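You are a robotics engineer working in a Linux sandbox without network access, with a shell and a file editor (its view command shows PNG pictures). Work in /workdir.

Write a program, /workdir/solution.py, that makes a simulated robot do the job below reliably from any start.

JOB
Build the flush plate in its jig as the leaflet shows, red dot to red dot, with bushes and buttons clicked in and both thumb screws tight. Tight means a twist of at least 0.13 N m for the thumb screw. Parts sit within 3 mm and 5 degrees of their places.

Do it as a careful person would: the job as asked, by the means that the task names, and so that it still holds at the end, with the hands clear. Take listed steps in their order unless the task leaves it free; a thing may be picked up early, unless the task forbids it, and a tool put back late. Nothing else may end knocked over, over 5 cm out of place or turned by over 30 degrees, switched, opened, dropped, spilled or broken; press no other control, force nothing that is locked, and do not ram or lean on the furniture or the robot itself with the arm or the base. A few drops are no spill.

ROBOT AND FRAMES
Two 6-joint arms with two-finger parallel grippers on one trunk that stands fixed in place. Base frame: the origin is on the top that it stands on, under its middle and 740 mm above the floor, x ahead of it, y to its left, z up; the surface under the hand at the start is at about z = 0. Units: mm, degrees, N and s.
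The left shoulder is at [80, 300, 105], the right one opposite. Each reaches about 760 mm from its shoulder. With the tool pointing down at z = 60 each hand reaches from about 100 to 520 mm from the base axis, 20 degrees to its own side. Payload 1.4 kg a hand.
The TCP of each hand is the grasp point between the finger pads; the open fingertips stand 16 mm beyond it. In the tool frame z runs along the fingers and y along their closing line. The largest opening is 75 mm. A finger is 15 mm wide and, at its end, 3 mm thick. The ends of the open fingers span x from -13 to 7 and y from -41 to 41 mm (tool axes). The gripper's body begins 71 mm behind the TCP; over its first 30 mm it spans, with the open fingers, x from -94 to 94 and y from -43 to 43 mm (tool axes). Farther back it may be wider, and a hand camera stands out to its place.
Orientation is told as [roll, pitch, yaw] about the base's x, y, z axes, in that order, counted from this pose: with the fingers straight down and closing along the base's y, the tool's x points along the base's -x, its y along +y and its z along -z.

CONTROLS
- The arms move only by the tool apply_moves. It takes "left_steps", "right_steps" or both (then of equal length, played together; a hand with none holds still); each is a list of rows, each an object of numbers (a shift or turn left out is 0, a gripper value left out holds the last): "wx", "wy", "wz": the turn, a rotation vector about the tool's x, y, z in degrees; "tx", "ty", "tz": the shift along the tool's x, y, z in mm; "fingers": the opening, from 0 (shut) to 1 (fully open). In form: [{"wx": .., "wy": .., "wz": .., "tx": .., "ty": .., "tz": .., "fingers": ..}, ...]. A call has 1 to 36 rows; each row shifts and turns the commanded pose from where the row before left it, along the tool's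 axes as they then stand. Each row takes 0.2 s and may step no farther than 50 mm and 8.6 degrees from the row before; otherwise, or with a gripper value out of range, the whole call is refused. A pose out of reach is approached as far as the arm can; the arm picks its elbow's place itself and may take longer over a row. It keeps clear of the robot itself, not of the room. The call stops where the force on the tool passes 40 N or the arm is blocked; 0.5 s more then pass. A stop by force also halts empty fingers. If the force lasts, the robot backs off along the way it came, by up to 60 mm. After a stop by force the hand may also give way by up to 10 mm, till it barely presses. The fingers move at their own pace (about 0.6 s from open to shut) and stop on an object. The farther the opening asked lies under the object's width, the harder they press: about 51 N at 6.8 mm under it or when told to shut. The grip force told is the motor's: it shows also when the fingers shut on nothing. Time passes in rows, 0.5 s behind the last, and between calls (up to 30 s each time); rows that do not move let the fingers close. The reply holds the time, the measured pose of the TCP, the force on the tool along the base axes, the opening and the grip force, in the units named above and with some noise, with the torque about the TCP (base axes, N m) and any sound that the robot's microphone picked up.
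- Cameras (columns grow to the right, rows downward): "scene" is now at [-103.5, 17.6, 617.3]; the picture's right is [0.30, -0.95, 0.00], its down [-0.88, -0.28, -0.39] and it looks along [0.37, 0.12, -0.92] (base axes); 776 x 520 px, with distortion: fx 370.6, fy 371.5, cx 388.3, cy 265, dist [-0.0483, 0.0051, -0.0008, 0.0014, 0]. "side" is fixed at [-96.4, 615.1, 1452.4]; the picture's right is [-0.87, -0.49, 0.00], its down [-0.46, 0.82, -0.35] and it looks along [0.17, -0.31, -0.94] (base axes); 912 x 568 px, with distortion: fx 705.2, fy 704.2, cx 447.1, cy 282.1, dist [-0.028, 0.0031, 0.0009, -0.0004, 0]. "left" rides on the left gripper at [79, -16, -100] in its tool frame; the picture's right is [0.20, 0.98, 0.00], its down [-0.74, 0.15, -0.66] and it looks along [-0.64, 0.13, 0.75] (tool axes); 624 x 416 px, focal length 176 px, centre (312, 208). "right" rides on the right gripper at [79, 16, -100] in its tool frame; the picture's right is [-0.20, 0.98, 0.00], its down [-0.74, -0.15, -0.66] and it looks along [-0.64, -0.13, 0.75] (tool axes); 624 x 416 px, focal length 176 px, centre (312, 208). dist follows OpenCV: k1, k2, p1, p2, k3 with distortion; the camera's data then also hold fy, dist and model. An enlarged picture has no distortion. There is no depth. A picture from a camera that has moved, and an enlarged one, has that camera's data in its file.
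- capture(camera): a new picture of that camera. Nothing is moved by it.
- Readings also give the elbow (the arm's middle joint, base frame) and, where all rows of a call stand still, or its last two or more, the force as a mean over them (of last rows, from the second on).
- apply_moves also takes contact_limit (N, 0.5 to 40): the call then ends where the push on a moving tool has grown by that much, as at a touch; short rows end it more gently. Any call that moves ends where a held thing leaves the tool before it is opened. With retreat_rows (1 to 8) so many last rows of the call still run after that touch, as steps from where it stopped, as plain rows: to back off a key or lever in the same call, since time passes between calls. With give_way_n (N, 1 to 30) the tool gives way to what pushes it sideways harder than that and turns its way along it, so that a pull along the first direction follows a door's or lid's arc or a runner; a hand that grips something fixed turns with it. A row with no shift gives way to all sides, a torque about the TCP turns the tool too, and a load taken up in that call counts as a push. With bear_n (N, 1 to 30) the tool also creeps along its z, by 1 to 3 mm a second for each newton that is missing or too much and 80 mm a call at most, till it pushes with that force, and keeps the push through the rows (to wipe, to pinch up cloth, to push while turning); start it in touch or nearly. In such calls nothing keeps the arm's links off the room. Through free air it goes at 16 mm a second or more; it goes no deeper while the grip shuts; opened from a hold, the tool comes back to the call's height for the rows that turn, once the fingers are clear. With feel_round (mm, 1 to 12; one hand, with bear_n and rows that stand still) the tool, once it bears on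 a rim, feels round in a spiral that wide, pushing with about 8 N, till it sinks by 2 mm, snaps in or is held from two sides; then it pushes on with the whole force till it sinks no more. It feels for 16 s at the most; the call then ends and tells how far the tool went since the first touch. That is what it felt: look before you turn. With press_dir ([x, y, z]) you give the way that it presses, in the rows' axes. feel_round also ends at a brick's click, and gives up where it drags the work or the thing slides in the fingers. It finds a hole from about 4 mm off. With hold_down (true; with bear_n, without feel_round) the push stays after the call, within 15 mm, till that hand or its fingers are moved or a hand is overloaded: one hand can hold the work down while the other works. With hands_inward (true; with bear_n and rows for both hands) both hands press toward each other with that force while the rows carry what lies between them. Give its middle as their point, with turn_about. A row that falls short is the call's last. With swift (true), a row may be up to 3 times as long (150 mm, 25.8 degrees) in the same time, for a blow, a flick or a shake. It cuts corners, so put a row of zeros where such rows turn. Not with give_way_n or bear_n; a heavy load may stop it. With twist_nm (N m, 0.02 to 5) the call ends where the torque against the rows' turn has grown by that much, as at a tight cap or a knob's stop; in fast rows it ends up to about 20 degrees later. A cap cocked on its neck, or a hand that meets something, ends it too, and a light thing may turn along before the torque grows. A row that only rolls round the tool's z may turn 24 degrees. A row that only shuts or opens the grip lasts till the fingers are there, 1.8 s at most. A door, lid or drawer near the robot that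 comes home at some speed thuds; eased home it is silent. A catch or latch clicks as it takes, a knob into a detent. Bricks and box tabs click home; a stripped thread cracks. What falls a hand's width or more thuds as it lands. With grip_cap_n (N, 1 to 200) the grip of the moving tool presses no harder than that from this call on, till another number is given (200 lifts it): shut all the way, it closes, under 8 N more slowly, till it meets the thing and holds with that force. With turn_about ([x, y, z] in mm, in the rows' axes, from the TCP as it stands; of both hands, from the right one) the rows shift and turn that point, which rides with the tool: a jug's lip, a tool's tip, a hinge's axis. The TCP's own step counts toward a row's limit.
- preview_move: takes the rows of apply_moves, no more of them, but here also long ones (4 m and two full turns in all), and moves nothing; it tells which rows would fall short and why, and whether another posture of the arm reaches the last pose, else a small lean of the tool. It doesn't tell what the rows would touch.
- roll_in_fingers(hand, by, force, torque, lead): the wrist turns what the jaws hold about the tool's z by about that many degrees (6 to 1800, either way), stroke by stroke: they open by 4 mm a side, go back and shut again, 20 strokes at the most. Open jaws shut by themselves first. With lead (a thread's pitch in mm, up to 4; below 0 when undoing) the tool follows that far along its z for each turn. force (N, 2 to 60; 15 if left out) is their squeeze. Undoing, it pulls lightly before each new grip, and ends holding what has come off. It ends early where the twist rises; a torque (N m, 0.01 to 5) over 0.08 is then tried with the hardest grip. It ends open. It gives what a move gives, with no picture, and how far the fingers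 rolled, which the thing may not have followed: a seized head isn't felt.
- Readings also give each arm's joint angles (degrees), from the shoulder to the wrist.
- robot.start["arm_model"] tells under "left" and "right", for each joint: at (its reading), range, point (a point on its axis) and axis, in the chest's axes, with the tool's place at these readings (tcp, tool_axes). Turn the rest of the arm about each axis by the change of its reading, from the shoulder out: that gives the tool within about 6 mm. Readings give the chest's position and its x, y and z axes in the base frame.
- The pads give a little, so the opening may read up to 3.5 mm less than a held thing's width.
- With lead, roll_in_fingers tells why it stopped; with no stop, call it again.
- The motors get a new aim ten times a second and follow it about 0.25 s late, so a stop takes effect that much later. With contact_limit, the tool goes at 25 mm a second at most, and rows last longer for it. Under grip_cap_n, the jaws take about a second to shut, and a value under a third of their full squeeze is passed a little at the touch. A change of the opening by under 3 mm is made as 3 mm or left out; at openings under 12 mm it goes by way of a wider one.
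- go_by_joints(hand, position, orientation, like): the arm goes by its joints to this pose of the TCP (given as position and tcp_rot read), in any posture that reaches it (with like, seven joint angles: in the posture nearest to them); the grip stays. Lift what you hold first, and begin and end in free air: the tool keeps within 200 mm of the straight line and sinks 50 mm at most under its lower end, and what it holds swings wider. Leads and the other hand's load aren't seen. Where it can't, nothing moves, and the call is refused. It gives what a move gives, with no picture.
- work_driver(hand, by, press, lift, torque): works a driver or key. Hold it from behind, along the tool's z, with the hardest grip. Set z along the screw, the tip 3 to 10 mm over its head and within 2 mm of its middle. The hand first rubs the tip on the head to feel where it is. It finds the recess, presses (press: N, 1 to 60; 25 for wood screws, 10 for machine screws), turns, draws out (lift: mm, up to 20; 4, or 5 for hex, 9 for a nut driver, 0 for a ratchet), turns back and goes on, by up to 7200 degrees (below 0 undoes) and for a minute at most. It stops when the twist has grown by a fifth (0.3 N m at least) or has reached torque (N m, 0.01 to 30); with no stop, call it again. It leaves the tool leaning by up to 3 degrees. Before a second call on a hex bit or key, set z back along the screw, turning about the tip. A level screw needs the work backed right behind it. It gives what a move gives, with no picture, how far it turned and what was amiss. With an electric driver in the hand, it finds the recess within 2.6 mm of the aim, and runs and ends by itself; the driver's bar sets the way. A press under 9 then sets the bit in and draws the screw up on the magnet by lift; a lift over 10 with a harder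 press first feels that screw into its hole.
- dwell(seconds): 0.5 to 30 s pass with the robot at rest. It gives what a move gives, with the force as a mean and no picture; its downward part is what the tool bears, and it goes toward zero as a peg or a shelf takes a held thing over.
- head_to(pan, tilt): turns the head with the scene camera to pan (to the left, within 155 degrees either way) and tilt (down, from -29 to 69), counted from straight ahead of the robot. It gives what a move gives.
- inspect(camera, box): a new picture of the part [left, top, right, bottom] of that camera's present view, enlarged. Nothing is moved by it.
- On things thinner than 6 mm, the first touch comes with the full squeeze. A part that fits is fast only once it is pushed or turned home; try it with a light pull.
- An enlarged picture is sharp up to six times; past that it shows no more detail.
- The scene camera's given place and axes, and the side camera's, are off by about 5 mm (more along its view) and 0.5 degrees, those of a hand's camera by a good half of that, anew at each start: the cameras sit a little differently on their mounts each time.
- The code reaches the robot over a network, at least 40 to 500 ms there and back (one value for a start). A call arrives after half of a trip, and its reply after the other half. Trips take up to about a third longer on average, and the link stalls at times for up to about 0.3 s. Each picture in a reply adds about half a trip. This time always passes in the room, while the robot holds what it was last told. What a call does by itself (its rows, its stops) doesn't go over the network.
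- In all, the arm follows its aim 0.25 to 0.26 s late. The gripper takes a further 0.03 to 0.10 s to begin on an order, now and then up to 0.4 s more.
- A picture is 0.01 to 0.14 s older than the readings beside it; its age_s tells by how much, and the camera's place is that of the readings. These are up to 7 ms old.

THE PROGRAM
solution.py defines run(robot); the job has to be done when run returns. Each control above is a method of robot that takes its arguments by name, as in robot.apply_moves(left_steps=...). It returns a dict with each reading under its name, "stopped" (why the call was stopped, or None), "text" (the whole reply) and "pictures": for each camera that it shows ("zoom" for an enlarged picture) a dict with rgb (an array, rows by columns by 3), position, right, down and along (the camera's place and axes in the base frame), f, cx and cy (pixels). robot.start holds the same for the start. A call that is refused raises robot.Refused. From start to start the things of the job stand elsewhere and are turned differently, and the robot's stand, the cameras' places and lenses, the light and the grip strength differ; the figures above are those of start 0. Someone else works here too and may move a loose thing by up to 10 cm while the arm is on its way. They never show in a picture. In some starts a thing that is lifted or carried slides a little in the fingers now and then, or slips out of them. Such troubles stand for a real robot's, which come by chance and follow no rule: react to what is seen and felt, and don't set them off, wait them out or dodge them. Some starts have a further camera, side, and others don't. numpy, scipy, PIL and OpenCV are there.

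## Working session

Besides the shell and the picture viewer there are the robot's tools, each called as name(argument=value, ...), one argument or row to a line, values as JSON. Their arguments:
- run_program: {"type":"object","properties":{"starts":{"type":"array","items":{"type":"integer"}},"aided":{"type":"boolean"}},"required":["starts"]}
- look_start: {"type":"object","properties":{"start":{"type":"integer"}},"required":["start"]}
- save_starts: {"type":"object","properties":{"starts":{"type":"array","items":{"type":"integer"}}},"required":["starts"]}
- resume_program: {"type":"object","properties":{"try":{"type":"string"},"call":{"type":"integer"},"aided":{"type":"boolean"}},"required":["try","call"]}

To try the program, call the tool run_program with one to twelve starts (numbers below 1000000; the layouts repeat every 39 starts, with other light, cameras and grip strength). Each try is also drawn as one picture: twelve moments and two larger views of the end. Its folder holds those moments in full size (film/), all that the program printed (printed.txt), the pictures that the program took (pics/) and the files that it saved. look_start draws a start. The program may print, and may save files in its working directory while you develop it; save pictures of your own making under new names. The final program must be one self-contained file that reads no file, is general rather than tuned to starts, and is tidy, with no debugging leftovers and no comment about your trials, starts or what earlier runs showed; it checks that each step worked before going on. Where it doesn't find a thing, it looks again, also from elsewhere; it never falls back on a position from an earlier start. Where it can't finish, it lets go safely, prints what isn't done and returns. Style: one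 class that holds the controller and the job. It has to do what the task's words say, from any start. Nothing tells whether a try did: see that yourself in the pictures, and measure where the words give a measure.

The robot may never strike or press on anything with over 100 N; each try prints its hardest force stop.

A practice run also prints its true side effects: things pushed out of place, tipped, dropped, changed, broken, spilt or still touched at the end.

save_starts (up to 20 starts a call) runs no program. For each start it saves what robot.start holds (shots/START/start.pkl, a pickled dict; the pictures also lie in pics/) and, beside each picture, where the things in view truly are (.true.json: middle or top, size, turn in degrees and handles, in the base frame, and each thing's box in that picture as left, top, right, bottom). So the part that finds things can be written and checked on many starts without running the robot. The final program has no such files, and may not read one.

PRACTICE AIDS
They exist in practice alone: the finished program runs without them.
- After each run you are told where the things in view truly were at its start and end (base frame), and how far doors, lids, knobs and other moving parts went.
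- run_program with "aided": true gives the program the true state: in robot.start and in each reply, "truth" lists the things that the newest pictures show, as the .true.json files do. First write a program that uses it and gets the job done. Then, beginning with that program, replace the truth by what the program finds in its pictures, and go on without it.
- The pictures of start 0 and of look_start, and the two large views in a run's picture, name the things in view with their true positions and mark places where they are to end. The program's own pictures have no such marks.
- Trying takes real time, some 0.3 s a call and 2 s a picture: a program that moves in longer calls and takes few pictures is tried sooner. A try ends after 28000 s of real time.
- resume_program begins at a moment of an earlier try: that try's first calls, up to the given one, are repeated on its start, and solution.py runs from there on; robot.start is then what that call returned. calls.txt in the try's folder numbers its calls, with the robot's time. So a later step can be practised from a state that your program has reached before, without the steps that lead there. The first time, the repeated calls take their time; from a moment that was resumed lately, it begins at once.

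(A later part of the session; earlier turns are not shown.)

View /workdir/v/out.png

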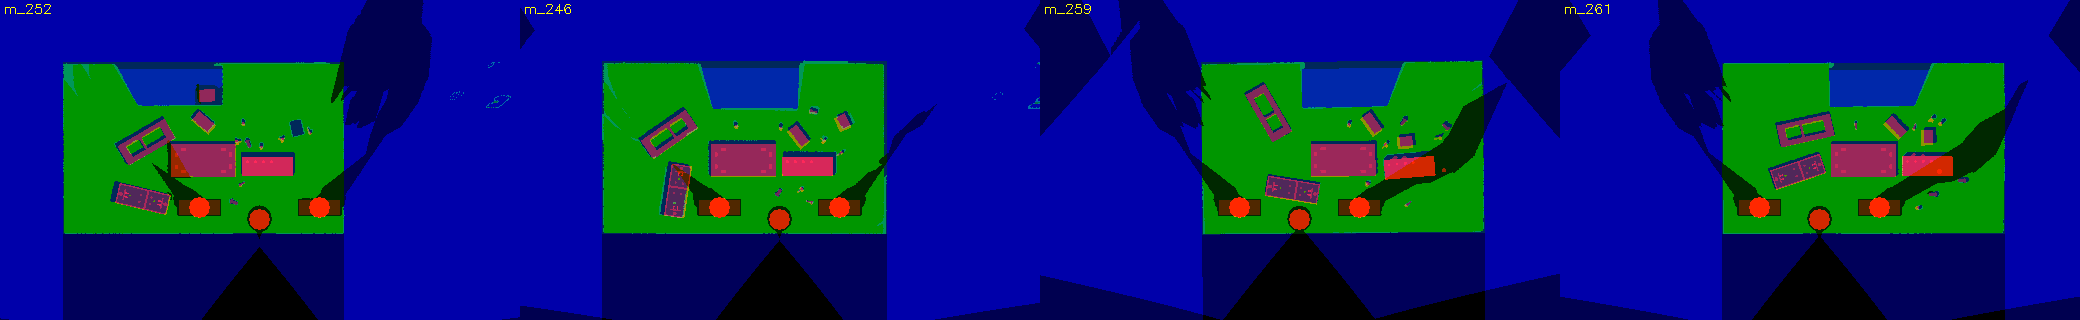

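View /workdir/v/out2.png

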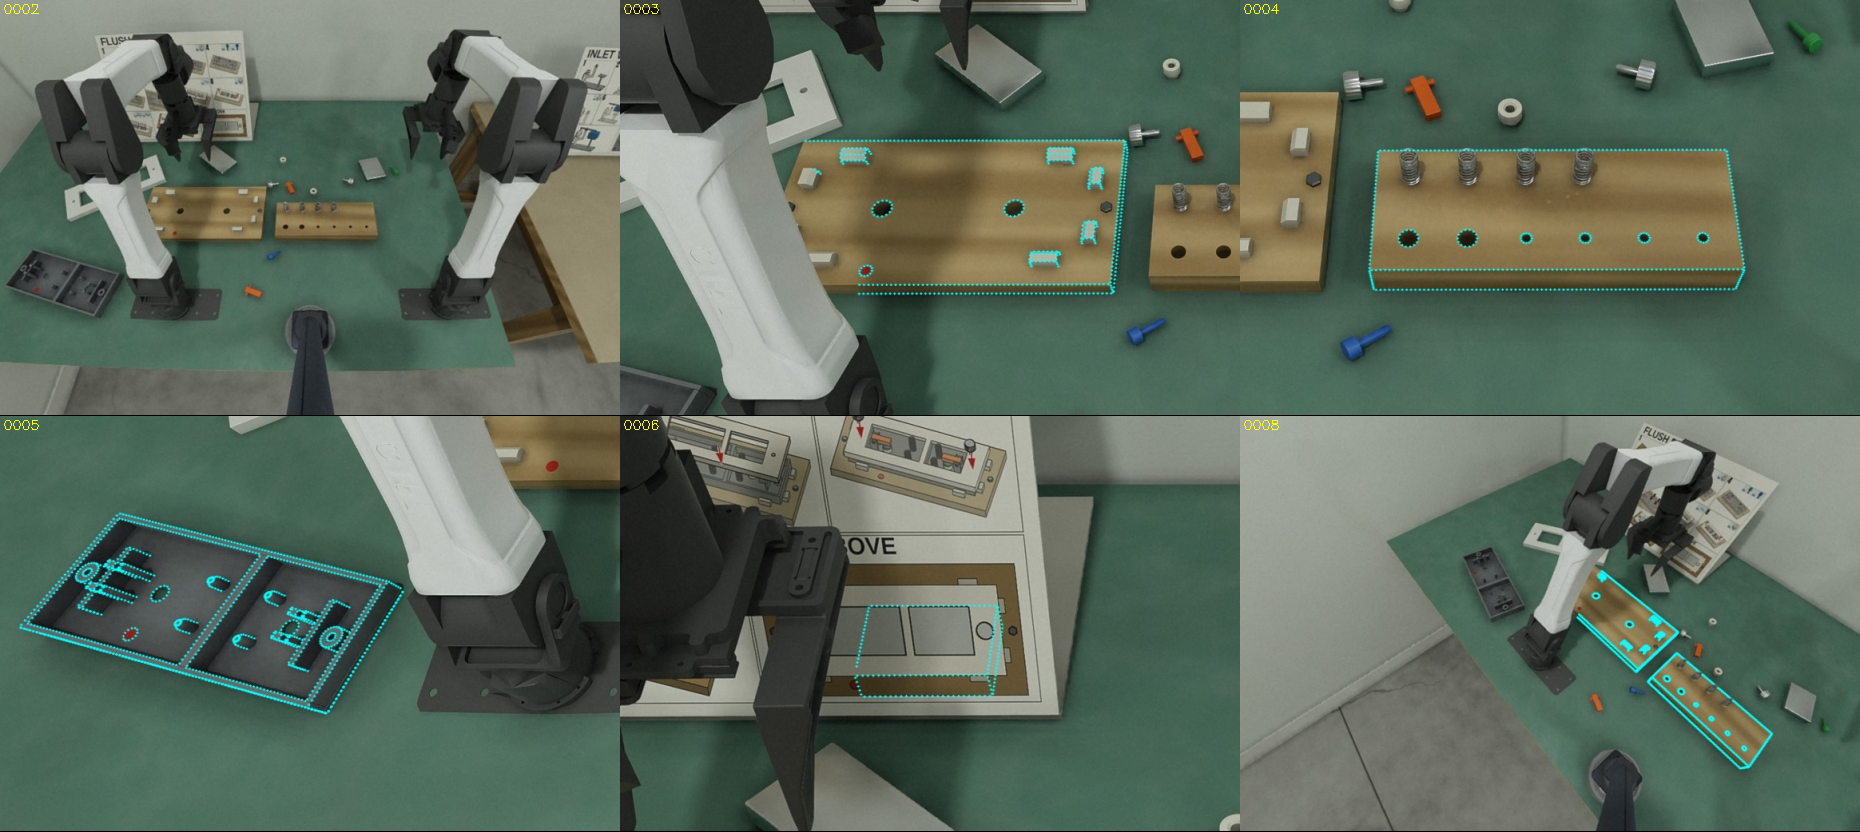

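```bash
cd /workdir && wc -l src/*.py && cat src/e_class.py
```

```text
   150 src/a_head.py
   176 src/b_robot.py
   211 src/c_parts.py
   204 src/d_vision.py
   439 src/e_class.py
   362 src/f_move.py
   477 src/g_job.py
  2019 total
class Builder:
    """The controller and the job. Whatever goes wrong in a step raises RuntimeError, and is tried again."""

    def __init__(self, robot):
        self.robot, self.reply = robot, robot.start
        names = ["jig", "rack"] + [name for stage in LEAFLET for name, _, _ in stage]
        self.things = [SimpleNamespace(name=name, kind=KINDS[name], T=None, hand=None, base=None, built=False,
                                       block=n, width=0.0, peg=None, tried={hand: [] for hand in HANDS})
                       for n, name in enumerate(names)]
        for spring, peg in zip(self.missing("spring"), RACK_PEGS):
            spring.peg = shift(*peg, RACK_TOP)
        self.jig, self.rack, self.frame, self.plate = map(self.first, ("jig", "rack", "frame", "plate"))
        self.stages = [[SimpleNamespace(name=name, base=self.first(base), place=place, thing=None, fast=False)
                        for name, base, place in stage] for stage in LEAFLET]
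        self.surveyed, self.reviewed = False, True
        # The filter has six numbers for each thing, for each camera's mount, for each arm's root,
        # for the lasting offsets of its joints and for the slack in them.
        doubts = {thing.block: (0,) * 6 for thing in self.things}
        doubts["guess"] = (0,) * 6
        doubts["mount", "scene"] = (4, 4, 6, 0.5, 0.5, 0.5)
        for hand in HANDS:
            doubts["mount", hand] = (2.5, 2.5, 2.5, 0.25, 0.25, 0.25)
            doubts["root", hand] = (1.5, 1.5, 2.5, 0.4, 0.9, 0.1)
            doubts["offset", hand] = (0.7, 0.7, 0.7, 3.0, 2.2, 2.7)
            doubts["slack", hand] = SLACK
        self.blocks = {key: slice(6 * n, 6 * n + 6) for n, key in enumerate(doubts)}
        self.P = np.diag(np.concatenate(list(doubts.values())) ** 2)
        for hand in HANDS:
            self.tie_root(hand)
        self.root = dict(ROOT)
        self.offset = {hand: np.zeros(6) for hand in HANDS}
        self.slack = {hand: np.zeros(6) for hand in HANDS}
        self.lead = {hand: np.zeros(6) for hand in HANDS}
        self.mount = {camera: np.eye(4) for camera in (*HANDS, "scene")}
        self.casts = {camera: colour_cast(robot.start["pictures"][camera]["rgb"]) for camera in self.mount}
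        self.lenses = {camera: view_of(robot.start["pictures"][camera], camera, self.casts[camera])
                       for camera in self.mount}
        self.brackets = {hand: inv(self.reading(hand)) @ self.lenses[hand].given for hand in HANDS}
        self.last_seen_at = {hand: self.joints(hand) for hand in HANDS}
        self.rest = dict(self.last_seen_at)
        self.calibrated, self.clicked, self.suspects, self.leniency = set(), False, [], 0.0
        self.bodies = {hand: body_points(hand) for hand in HANDS}
        self.green = np.zeros((len(ROOM_Y), len(ROOM_X)), bool)
        self.not_green = self.green.copy()
        self.searched = np.zeros(self.green.shape, np.float32)
        self.table = self.bare = self.walls = self.room = self.ahead = self.heights = None
        self.random = np.random.default_rng(1)

    def tie_root(self, hand):
        """The readings are shifted so that the joints' offsets turn the tool at home, but hardly move it."""
        frames = frames_of(ROOT[hand], HOME)
        anchor, tie, root = shift(*frames[6][:3, 3]), np.eye(len(self.P)), self.blocks["root", hand]
        tie[root, root] = adjoint(inv(ROOT[hand]) @ anchor)
        tie[root, self.blocks["offset", hand]] = -tie[root, root][:, :3] @ swings_of(frames, anchor)[:3]
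        self.P = tie @ self.P @ tie.T

    # Where the robot and the things are

    def reading(self, hand):
        roll, pitch, yaw = self.reply[hand + "_tcp_rot"]
        return shift(*self.reply[hand + "_position"]) @ about(Z, yaw) @ about(Y, pitch) @ about(X, roll) @ DOWN

    def error(self, hand):
        return self.offset[hand] + self.slack[hand]

    def joints(self, hand):
        return joints_for(ROOT[hand], self.reading(hand)) + self.error(hand)

    def frames(self, hand, joints):
        return frames_of(self.root[hand], joints)

    def posture(self, hand, T):
        return joints_for(self.root[hand], T)

    def tool(self, hand):
        return self.frames(hand, self.joints(hand))[6]

    def opening(self, hand):
        return self.reply[hand + "_grip_width"]

    def where(self, thing):
        return self.tool(thing.hand) @ thing.T if thing.hand else thing.T

    def middle(self, thing):
        return carry(self.where(thing), [thing.kind.model.middle])[0]

    def first(self, name):
        return next(thing for thing in self.things if thing.name == name)

    def known(self):
        return [thing for thing in self.things if thing.T is not None]

    def missing(self, name):
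        return [thing for thing in self.things if thing.name == name and thing.T is None]

    def held(self, hand):
        return next((thing for thing in self.things if thing.hand == hand), None)

    def eye(self, view):
        if view.camera == "scene":
            return view.given @ self.mount["scene"]
        return self.tool(view.camera) @ self.brackets[view.camera] @ self.mount[view.camera]

    def assume(self, thing, T, doubt, hand=None, base=None):
        """Starts a thing's estimate afresh, in the frame of the hand that holds it or the base that bears it."""
        thing.T, thing.hand, thing.base = base.T @ T if base else T, hand, base
        block, back = self.blocks[thing.block], np.kron(np.eye(2), T[:3, :3].T)
        tie = np.zeros((6, len(self.P)))
        if base:
            tie[:, self.blocks[base.block]] = adjoint(inv(T))
        self.P[block] = tie @ self.P
        self.P[:, block] = self.P @ tie.T
        self.P[block, block] += back @ np.diag(np.square(doubt)) @ back.T

    def loosen(self, thing, doubt):
        """Allows for a thing having shifted, together with what it bears."""
        spread, back = np.zeros((len(self.P), 6)), np.kron(np.eye(2), thing.T[:3, :3].T)
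        for other in self.known():
            if other is thing or other.base is thing:
                spread[self.blocks[other.block]] = adjoint(inv(other.T) @ thing.T) @ back * doubt
        self.P = self.P + spread @ spread.T

    # Looking and listening

    def hear(self, reply):
        """A part snaps as it clicks home, and pops as it comes out again."""
        sounds = reply.get("heard", "")
        self.clicked = (self.clicked or "snap" in sounds) and "pop" not in sounds
        return reply

    def look(self, camera, centre=None, radius=0.0):
        """Takes a picture: the whole view, or a ball about the centre enlarged."""
        if centre is None:
            picture = self.hear(self.robot.capture(camera=camera))["pictures"][camera]
        else:
            lens = self.lenses[camera]
            lens.eye = self.eye(lens)
            pixels = np.clip(project(lens, capsule(centre, centre, radius)), 0, lens.size)
            share = np.clip((np.ptp(pixels, axis=0) / lens.size).max(), 1 / 6, 1)
            corner = np.clip((pixels.min(0) + pixels.max(0) - share * lens.size) / 2, 0, (1 - share) * lens.size)
            part = np.r_[corner, corner + share * lens.size].round().tolist()
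            picture = self.hear(self.robot.inspect(camera=camera, box=part))["pictures"]["zoom"]
        view = view_of(picture, camera, self.casts[camera])
        if centre is None:
            self.lenses[camera] = view
        for hand in HANDS:
            self.forget_slack(hand)
        view.eye = self.eye(view)
        return view

    def forget_slack(self, hand):
        """The farther an arm has moved since its last picture, the less is known of its slack."""
        joints, block = self.joints(hand), self.blocks["slack", hand]
        kept = 0.97 * np.exp(-np.abs(joints - self.last_seen_at[hand]).max() / 25)
        self.last_seen_at[hand] = joints
        self.slack[hand] = kept * self.slack[hand]
        self.P[block] *= kept
        self.P[:, block] *= kept
        self.P[block, block] += (1 - kept ** 2) * np.diag(np.square(SLACK))

    def robot_solids(self, camera):
        solids = [capsule(MAST[0], 0.8 * MAST[1], 36), lathe([(56, 0), (56, 35)], sides=12)]
        for hand in HANDS:
            arm, fingers = arm_solids(hand, self.joints(hand) - self.offset[hand]), fingers_of(self.opening(hand))
            if hand != camera:
                fingers = [np.vstack([capsule(p, p, 10) for p in np.vstack(fingers[n::2])]) for n in (0, 1)]
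            solids += [carry(self.tool(hand), solid) for solid in fingers]
            solids += arm[:3] if hand == camera else arm
        return solids

    def blockers(self, view, thing, T):
        """The hulls that may hide a part of the thing, if it is at T."""
        centre, reach = carry(T, [thing.kind.model.middle])[0], thing.kind.model.radius

        def in_line(corners):
            middle = corners.mean(0)
            return from_segment(middle, view.eye[:3, 3], centre) < reach + norm(corners - middle, axis=1).max()

        hulls = [planes_of(solid) - (0, 0, 0, 0.8) for solid in self.robot_solids(view.camera) if in_line(solid)]
        for other in self.known():
            if other is not thing:
                place, model = self.where(other), other.kind.model
                hulls += [hull @ inv(place) + (0, 0, 0, 0.4) for solid, hull in zip(model.solids, model.hulls)
                          if in_line(carry(place, solid))]
        return hulls

    def covered(self, view, above, skip=None):
        """The pixels that show the robot, or a known thing that stands higher than above."""
        solids = self.robot_solids(view.camera)
        for thing in self.known():
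            if thing is not skip:
                solids += [s for s in (carry(self.where(thing), s) for s in thing.kind.model.solids)
                           if s[:, Z].max() > above]
        mask = np.zeros(view.size[::-1], np.uint8)
        for solid in solids:
            paint(mask, view, solid, 2)
        return mask > 0

    def match(self, view, thing, reach=5.0):
        """Fits a thing to a picture within what the filter allows, and changes nothing."""
        view.eye, T = self.eye(view), self.where(thing)
        H = np.zeros((6, len(self.P)))
        H[:, self.blocks[thing.block]] = np.eye(6)
        H[:, self.blocks["mount", view.camera]] = -adjoint(inv(T) @ view.eye)
        for hand in HANDS:
            sign = (hand == thing.hand) - (hand == view.camera)
            swings = sign * swings_of(self.frames(hand, self.joints(hand)), T)
            H[:, self.blocks["offset", hand]] = H[:, self.blocks["slack", hand]] = swings
            H[:, self.blocks["root", hand]] = sign * adjoint(inv(T) @ self.root[hand])
        ray = (inv(T) @ view.eye)[:3, 3]
        noise = np.diag(np.square(PICTURE_NOISE) * (norm(ray) / 150) ** np.repeat((2, 0), 3))
        noise[:3, :3] += np.outer(ray, ray) * DEPTH_DOUBT ** 2 * (thing.kind.model.radius < 100)
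        fit = fit_edges(view, thing.kind.model, T, H @ self.P @ H.T + noise, self.blockers(view, thing, T), reach)
        fit.gain = self.P @ H.T @ inv(fit.basis)
        return fit

    def learn(self, fit):
        change = fit.gain @ fit.x
        self.P = self.P - fit.gain @ (np.eye(6) - fit.covariance) @ fit.gain.T
        for thing in self.known():
            thing.T = thing.T @ from_twist(change[self.blocks[thing.block]])
        for camera in self.mount:
            self.mount[camera] = self.mount[camera] @ from_twist(change[self.blocks["mount", camera]])
        for hand in HANDS:
            self.root[hand] = self.root[hand] @ from_twist(change[self.blocks["root", hand]])
            self.offset[hand] = self.offset[hand] + change[self.blocks["offset", hand]]
            self.slack[hand] = self.slack[hand] + change[self.blocks["slack", hand]]

    def observe(self, view, thing, reach=5.0):
        """Updates the filter if the picture shows the thing about where it should be."""
        fit = self.match(view, thing, reach)
        if thing.hand:
            steady = self.P
            self.loosen(thing, SLIP)
            slid = self.match(view, thing, 8)
            fit, self.P = (slid, self.P) if slid.support > fit.support + 0.08 or fit.x @ fit.x > 40 else (fit, steady)
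        if fit.support < thing.kind.support - 0.12 * (thing.built or bool(thing.hand)) or fit.x @ fit.x > 60:
            return False
        self.learn(fit)
        return True

    def take_bearings(self, hand, reach=5.0):
        view = self.look(hand)
        marks = [thing for thing in self.known() if thing.name in ("jig", "rack") or thing.built]
        view.marks = [self.observe(view, thing, reach) for thing in marks
                      if thing.kind.model.radius > 100 and norm(self.middle(thing) - view.eye[:3, 3]) < 600]
        return view

    def calibrate(self, hand):
        """Finds the camera's place from the fingers, and the joints' offsets from the jig and the rack."""
        marks = [thing for thing in (self.jig, self.rack) if thing.T is not None]
        if not marks:
            raise RuntimeError("neither the jig nor the rack has been found")
        mark = min(marks, key=lambda thing: norm(self.middle(thing) - BASE[hand]))
        seen = 0
        for roll in (0, 65, -65, 30, -30, 90, -90):
            self.travel(hand, self.viewpoint(hand, self.middle(mark), roll), FULL_OPENING)
            if roll == 0:
                self.sight_fingers(hand)
            seen += any(self.take_bearings(hand, 20).marks)
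            if seen == 3:
                self.calibrated.add(hand)
                return
        raise RuntimeError(f"the {hand} camera does not find the jig")

    def sight_fingers(self, hand):
        model = model_of(fingers_of(self.opening(hand))[:6], step=1.5)
        model.edges = model.edges[(np.abs(model.edges[:, 5]) > 0.05) | (model.edges[:, Z] > 10)]
        view, T = self.look(hand, self.tool(hand)[:3, 3], 42), self.tool(hand)
        H = np.zeros((6, len(self.P)))
        H[:, self.blocks["mount", hand]] = -adjoint(inv(T) @ view.eye)
        fit = fit_edges(view, model, T, H @ self.P @ H.T + np.diag(np.square(PICTURE_NOISE)), (), 5)
        fit.gain = self.P @ H.T @ inv(fit.basis)
        if fit.support > 0.55:
            self.learn(fit)

    # Finding things

    def chart(self, view):
        """Maps the table, the distance from the walls, and the room left by these and by the leaflet."""
        pixels = project(view, level_grid(ROOM_X, ROOM_Y, 0))
        in_view = sample(~self.covered(view, 0), pixels) > 0.99
        green = sample(coloured(view, "table"), pixels) > 0.5
        self.green |= in_view & green
        self.not_green |= in_view & ~green
        patches = cv2.morphologyEx(np.uint8(self.green), cv2.MORPH_OPEN, disc(20))
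        _, labels, stats, _ = cv2.connectedComponentsWithStats(patches)
        corners = cv2.boxPoints(cv2.minAreaRect(cv2.findNonZero(patches * (stats[labels, 4] > 600))))
        self.table, free = np.zeros((2, *patches.shape), np.uint8)
        fill(self.table, corners, 1)
        for a, b in zip(corners, np.roll(corners, 1, 0)):
            outward = (a + b) / 2 - corners.mean(0)
            if outward[X] < -0.3 * norm(outward):
                fill(free, np.vstack([corners, corners + 2 * outward]), 1)
        solid = np.uint8(self.not_green & (patches == 0))
        for thing in self.known():
            fill(solid, (carry(self.where(thing), thing.kind.model.corners)[:, :2] - CORNER) / CELL, 0, 4)
        tall = cv2.morphologyEx(solid, cv2.MORPH_OPEN, disc(190))
        for within in [cv2.morphologyEx(solid, cv2.MORPH_OPEN, disc(100))] * 4 + [solid] * 2:
            tall = cv2.dilate(tall, disc(20)) & within
        free |= self.table
        self.walls, self.room = (CELL * cv2.distanceTransform(mask, cv2.DIST_L2, 5)
                                 for mask in (free, free & ~(tall & cv2.erode(self.table, disc(70)))))
        self.bare = cv2.erode(self.table & ~tall, disc(10)) & cv2.erode(self.table, disc(30))
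        across = min(corners[1] - corners[0], corners[2] - corners[1], key=norm)
        self.ahead = np.r_[across, 0] / norm(across) * np.sign(across[X])

    def hints(self, view, names):
        """Places on the table where something of these kinds' colour and size shows, likeliest first."""
        size, colour = min(KINDS[name].model.radius for name in names), KINDS[names[0]].colour
        cell = 2 if size < 30 else CELL
        grid = level_grid(np.arange(ROOM_X[0], ROOM_X[-1], cell), np.arange(ROOM_Y[0], ROOM_Y[-1], cell), 8)
        explained = np.uint8(self.covered(view, np.inf))
        for thing in self.known():
            solids = thing.kind.model.solids if thing.kind.colour == colour else []
            if colour == "grey" and thing is self.jig:
                solids = [lathe([(7, JIG_TOP)], x) for x in (-148.5, 148.5)] + thing.kind.model.solids[1:]
            for solid in solids:
                paint(explained, view, carry(self.where(thing), solid), 3)
        seen = sample(coloured(view, colour) & (explained == 0), project(view, grid))
        if size < 30:
            _, labels, stats, _ = cv2.connectedComponentsWithStats(np.uint8(seen > 0.5))
            large = np.uint8((stats[labels, 2:4].max(-1) * cell > 75) & (labels > 0))
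            seen[cv2.dilate(large, np.ones((5, 5))) > 0] = 0
        blob = cv2.GaussianBlur(seen, (0, 0), 0.3 * size / cell)
        tops = blob == cv2.dilate(blob, np.ones((int(1.5 * size / cell) | 1,) * 2))
        tops &= (blob > (0.2 if size < 30 else 0.4)) & self.in_range(view, grid)
        tops &= read_map(self.bare, grid, CELL) > 0
        return list(grid[tops][np.argsort(-blob[tops])])

    @staticmethod
    def in_range(view, points):
        """Which points a camera sees steeply enough."""
        return norm(points[..., :2] - view.eye[:2, 3], axis=-1) < 1.8 * view.eye[Z, 3]

    def stances(self, view, hint, kind):
        """The ways in which a part seen at the hint could stand on the surfaces there.

        Each is a point, the poses about it, and the height above which other things would hide the part.
        """
        if kind.model.radius > 100:
            return [(hint, rests_of(kind.rests, kind, 6), 3)]
        holes = [carry(thing.T, [ring[:3]])[0] for thing in self.known() for ring in thing.kind.model.rings
                 if thing.kind.model.radius > 100 and not thing.hand]
        ray, found = view.eye[:3, 3] - hint, []
        for level in (0, JIG_TOP, JIG_TOP + FLOOR, RACK_TOP, JIG_TOP + 16 + PLATE_TOP):
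            point = hint + ray * (level + 8 - hint[Z]) / ray[Z]
            near, around = (read_map(self.heights[1], capsule(point, point, reach)) - float(level) for reach in (9, 22))
            if (np.abs(near) < 2).any():
                gap = near.min() < -8 or any(norm(point - (0, 0, 8) - hole) < 14 for hole in holes)
                rests = kind.rests + [np.eye(4)] if kind.hangs and gap else kind.rests
                found.append((point, shift(z=level) @ rests_of(rests, kind), level + 3))
            if kind.leans and (np.abs(around) < 2).any() and (around > 8).any():
                found.append((point, shift(z=level) @ rests_of(kind.leans, kind), np.inf))
        return found or [(hint, rests_of(kind.rests, kind), 3)]

    def recognise(self, view, hint, names):
        """The name and pose of whatever fits the picture best at the hint, if anything fits."""
        best, found, likeness = 0.0, (None, None), 0.0
        self.map_heights(*[thing for thing in self.things if thing.kind.model.radius < 100])
        for name, (point, rests, above) in ((n, stance) for n in names for stance in self.stances(view, hint, KINDS[n])):
            kind = KINDS[name]
            evidence = np.where(self.covered(view, above), 0, 2 * coloured(view, kind.colour) - 1)
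            for score, T in match_outline(view, evidence, kind, rests, point):
                likeness = max(likeness, score)
                guess = SimpleNamespace(kind=kind, block="guess")
                self.assume(guess, T, first_doubt(kind, T))
                fit = self.match(view, guess, 2 + kind.model.radius / 25)
                merit = (fit.support + score) / 2 * min(1, 1.8 * fit.seen) - 0.35 * self.lacks_dot(view, kind, fit.T)
                if merit > kind.merit - self.leniency and merit - kind.merit / 2 > best:
                    best = merit - kind.merit / 2
                    found = name, T @ from_twist((fit.gain @ fit.x)[self.blocks["guess"]])
        if not best and view.camera == "scene":
            self.suspects.append((likeness, names, hint))
        return found

    @staticmethod
    def lacks_dot(view, kind, T):
        """From 0, if the kind has no red dot or it shows where it should, to 1."""
        if kind.dot is None:
            return 0.0
        tones = sample(view.tone, project(view, carry(T, lathe([(2, kind.dot[Z])], *kind.dot[:2], 8)))[None])[0]
        return np.clip((0.85 - (tones[:, 1] / (tones[:, 0] + 12)).max()) / 0.3, 0, 1)

    def search(self, view, groups=BIG + SMALL):
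        """Looks closely at whatever in a wide view could be a missing thing."""
        for names in groups:
            size, tried = max(KINDS[name].model.radius for name in names), []
            gap = 12 + size / 6
            while any(map(self.missing, names)) and len(tried) < 8:
                view.eye = self.eye(view)
                hints = [hint for hint in self.hints(view, names) if all(norm(hint - old) > gap for old in tried)]
                if not hints:
                    break
                tried.append(hints[0])
                close = self.look(view.camera, hints[0], 1.5 * size + 10) if size < 100 else view
                name, T = self.recognise(close, hints[0], names)
                twins = [thing for thing in self.known() if thing.name == name
                         and norm(self.middle(thing) - carry(T, [thing.kind.model.middle])[0]) < 16]
                for thing in (twins or self.missing(name))[:1]:
                    if thing.built or thing.hand:
                        continue
                    self.assume(thing, T, first_doubt(thing.kind, T))
                    if size >= 100:
                        close = self.look(view.camera, self.middle(thing), thing.kind.model.radius + 10)
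                    if not self.observe(close, thing):
                        thing.T = None
                    elif thing is self.rack:
                        for spring in (spring for spring in self.missing("spring") if spring.peg is not None):
                            self.assume(spring, spring.peg, resting(spring.kind, 1, 0.1), base=thing)
        grid = level_grid(ROOM_X, ROOM_Y, 0)
        self.searched += sample(~self.covered(view, 0), project(view, grid)) * self.in_range(view, grid)

    def scan(self, groups):
        """Searches with the head's camera."""
        for pan in (0, 50, -50):
            self.reply = self.robot.head_to(pan=pan, tilt=58)
            view = self.look("scene")
            self.chart(view)
            for mark in (self.jig, self.rack):
                if mark.T is not None:
                    self.observe(view, mark)
            self.search(view, groups)

    def explore(self, anywhere):
        """Searches with a hand's camera where the head saw something unclear, or has seen least."""
        self.map_heights()
        grid = level_grid(ROOM_X, ROOM_Y, 0)
        bare = (read_map(self.heights[10], grid) == 0) & (self.table > 0) & (self.room > 40) & (reach_to(grid) < 700)
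        point = grid.reshape(-1, 3)[cv2.GaussianBlur(bare * np.exp(-2 * self.searched), (0, 0), 40 / CELL).argmax()]
        suspects = [entry for entry in self.suspects if any(map(self.missing, entry[1]))]
        if suspects and not anywhere:
            point = max(suspects, key=lambda entry: entry[0])[2]
        self.suspects = [entry for entry in suspects if norm(entry[2] - point) > 60]
        self.searched[norm(grid - point, axis=-1) < 60] += 1
        hand = nearer_hand(point)
        self.make_ready(hand)
        self.travel(hand, self.viewpoint(hand, point, 0, 45, -45, 90, -90), FULL_OPENING)
        self.search(self.take_bearings(hand))
```

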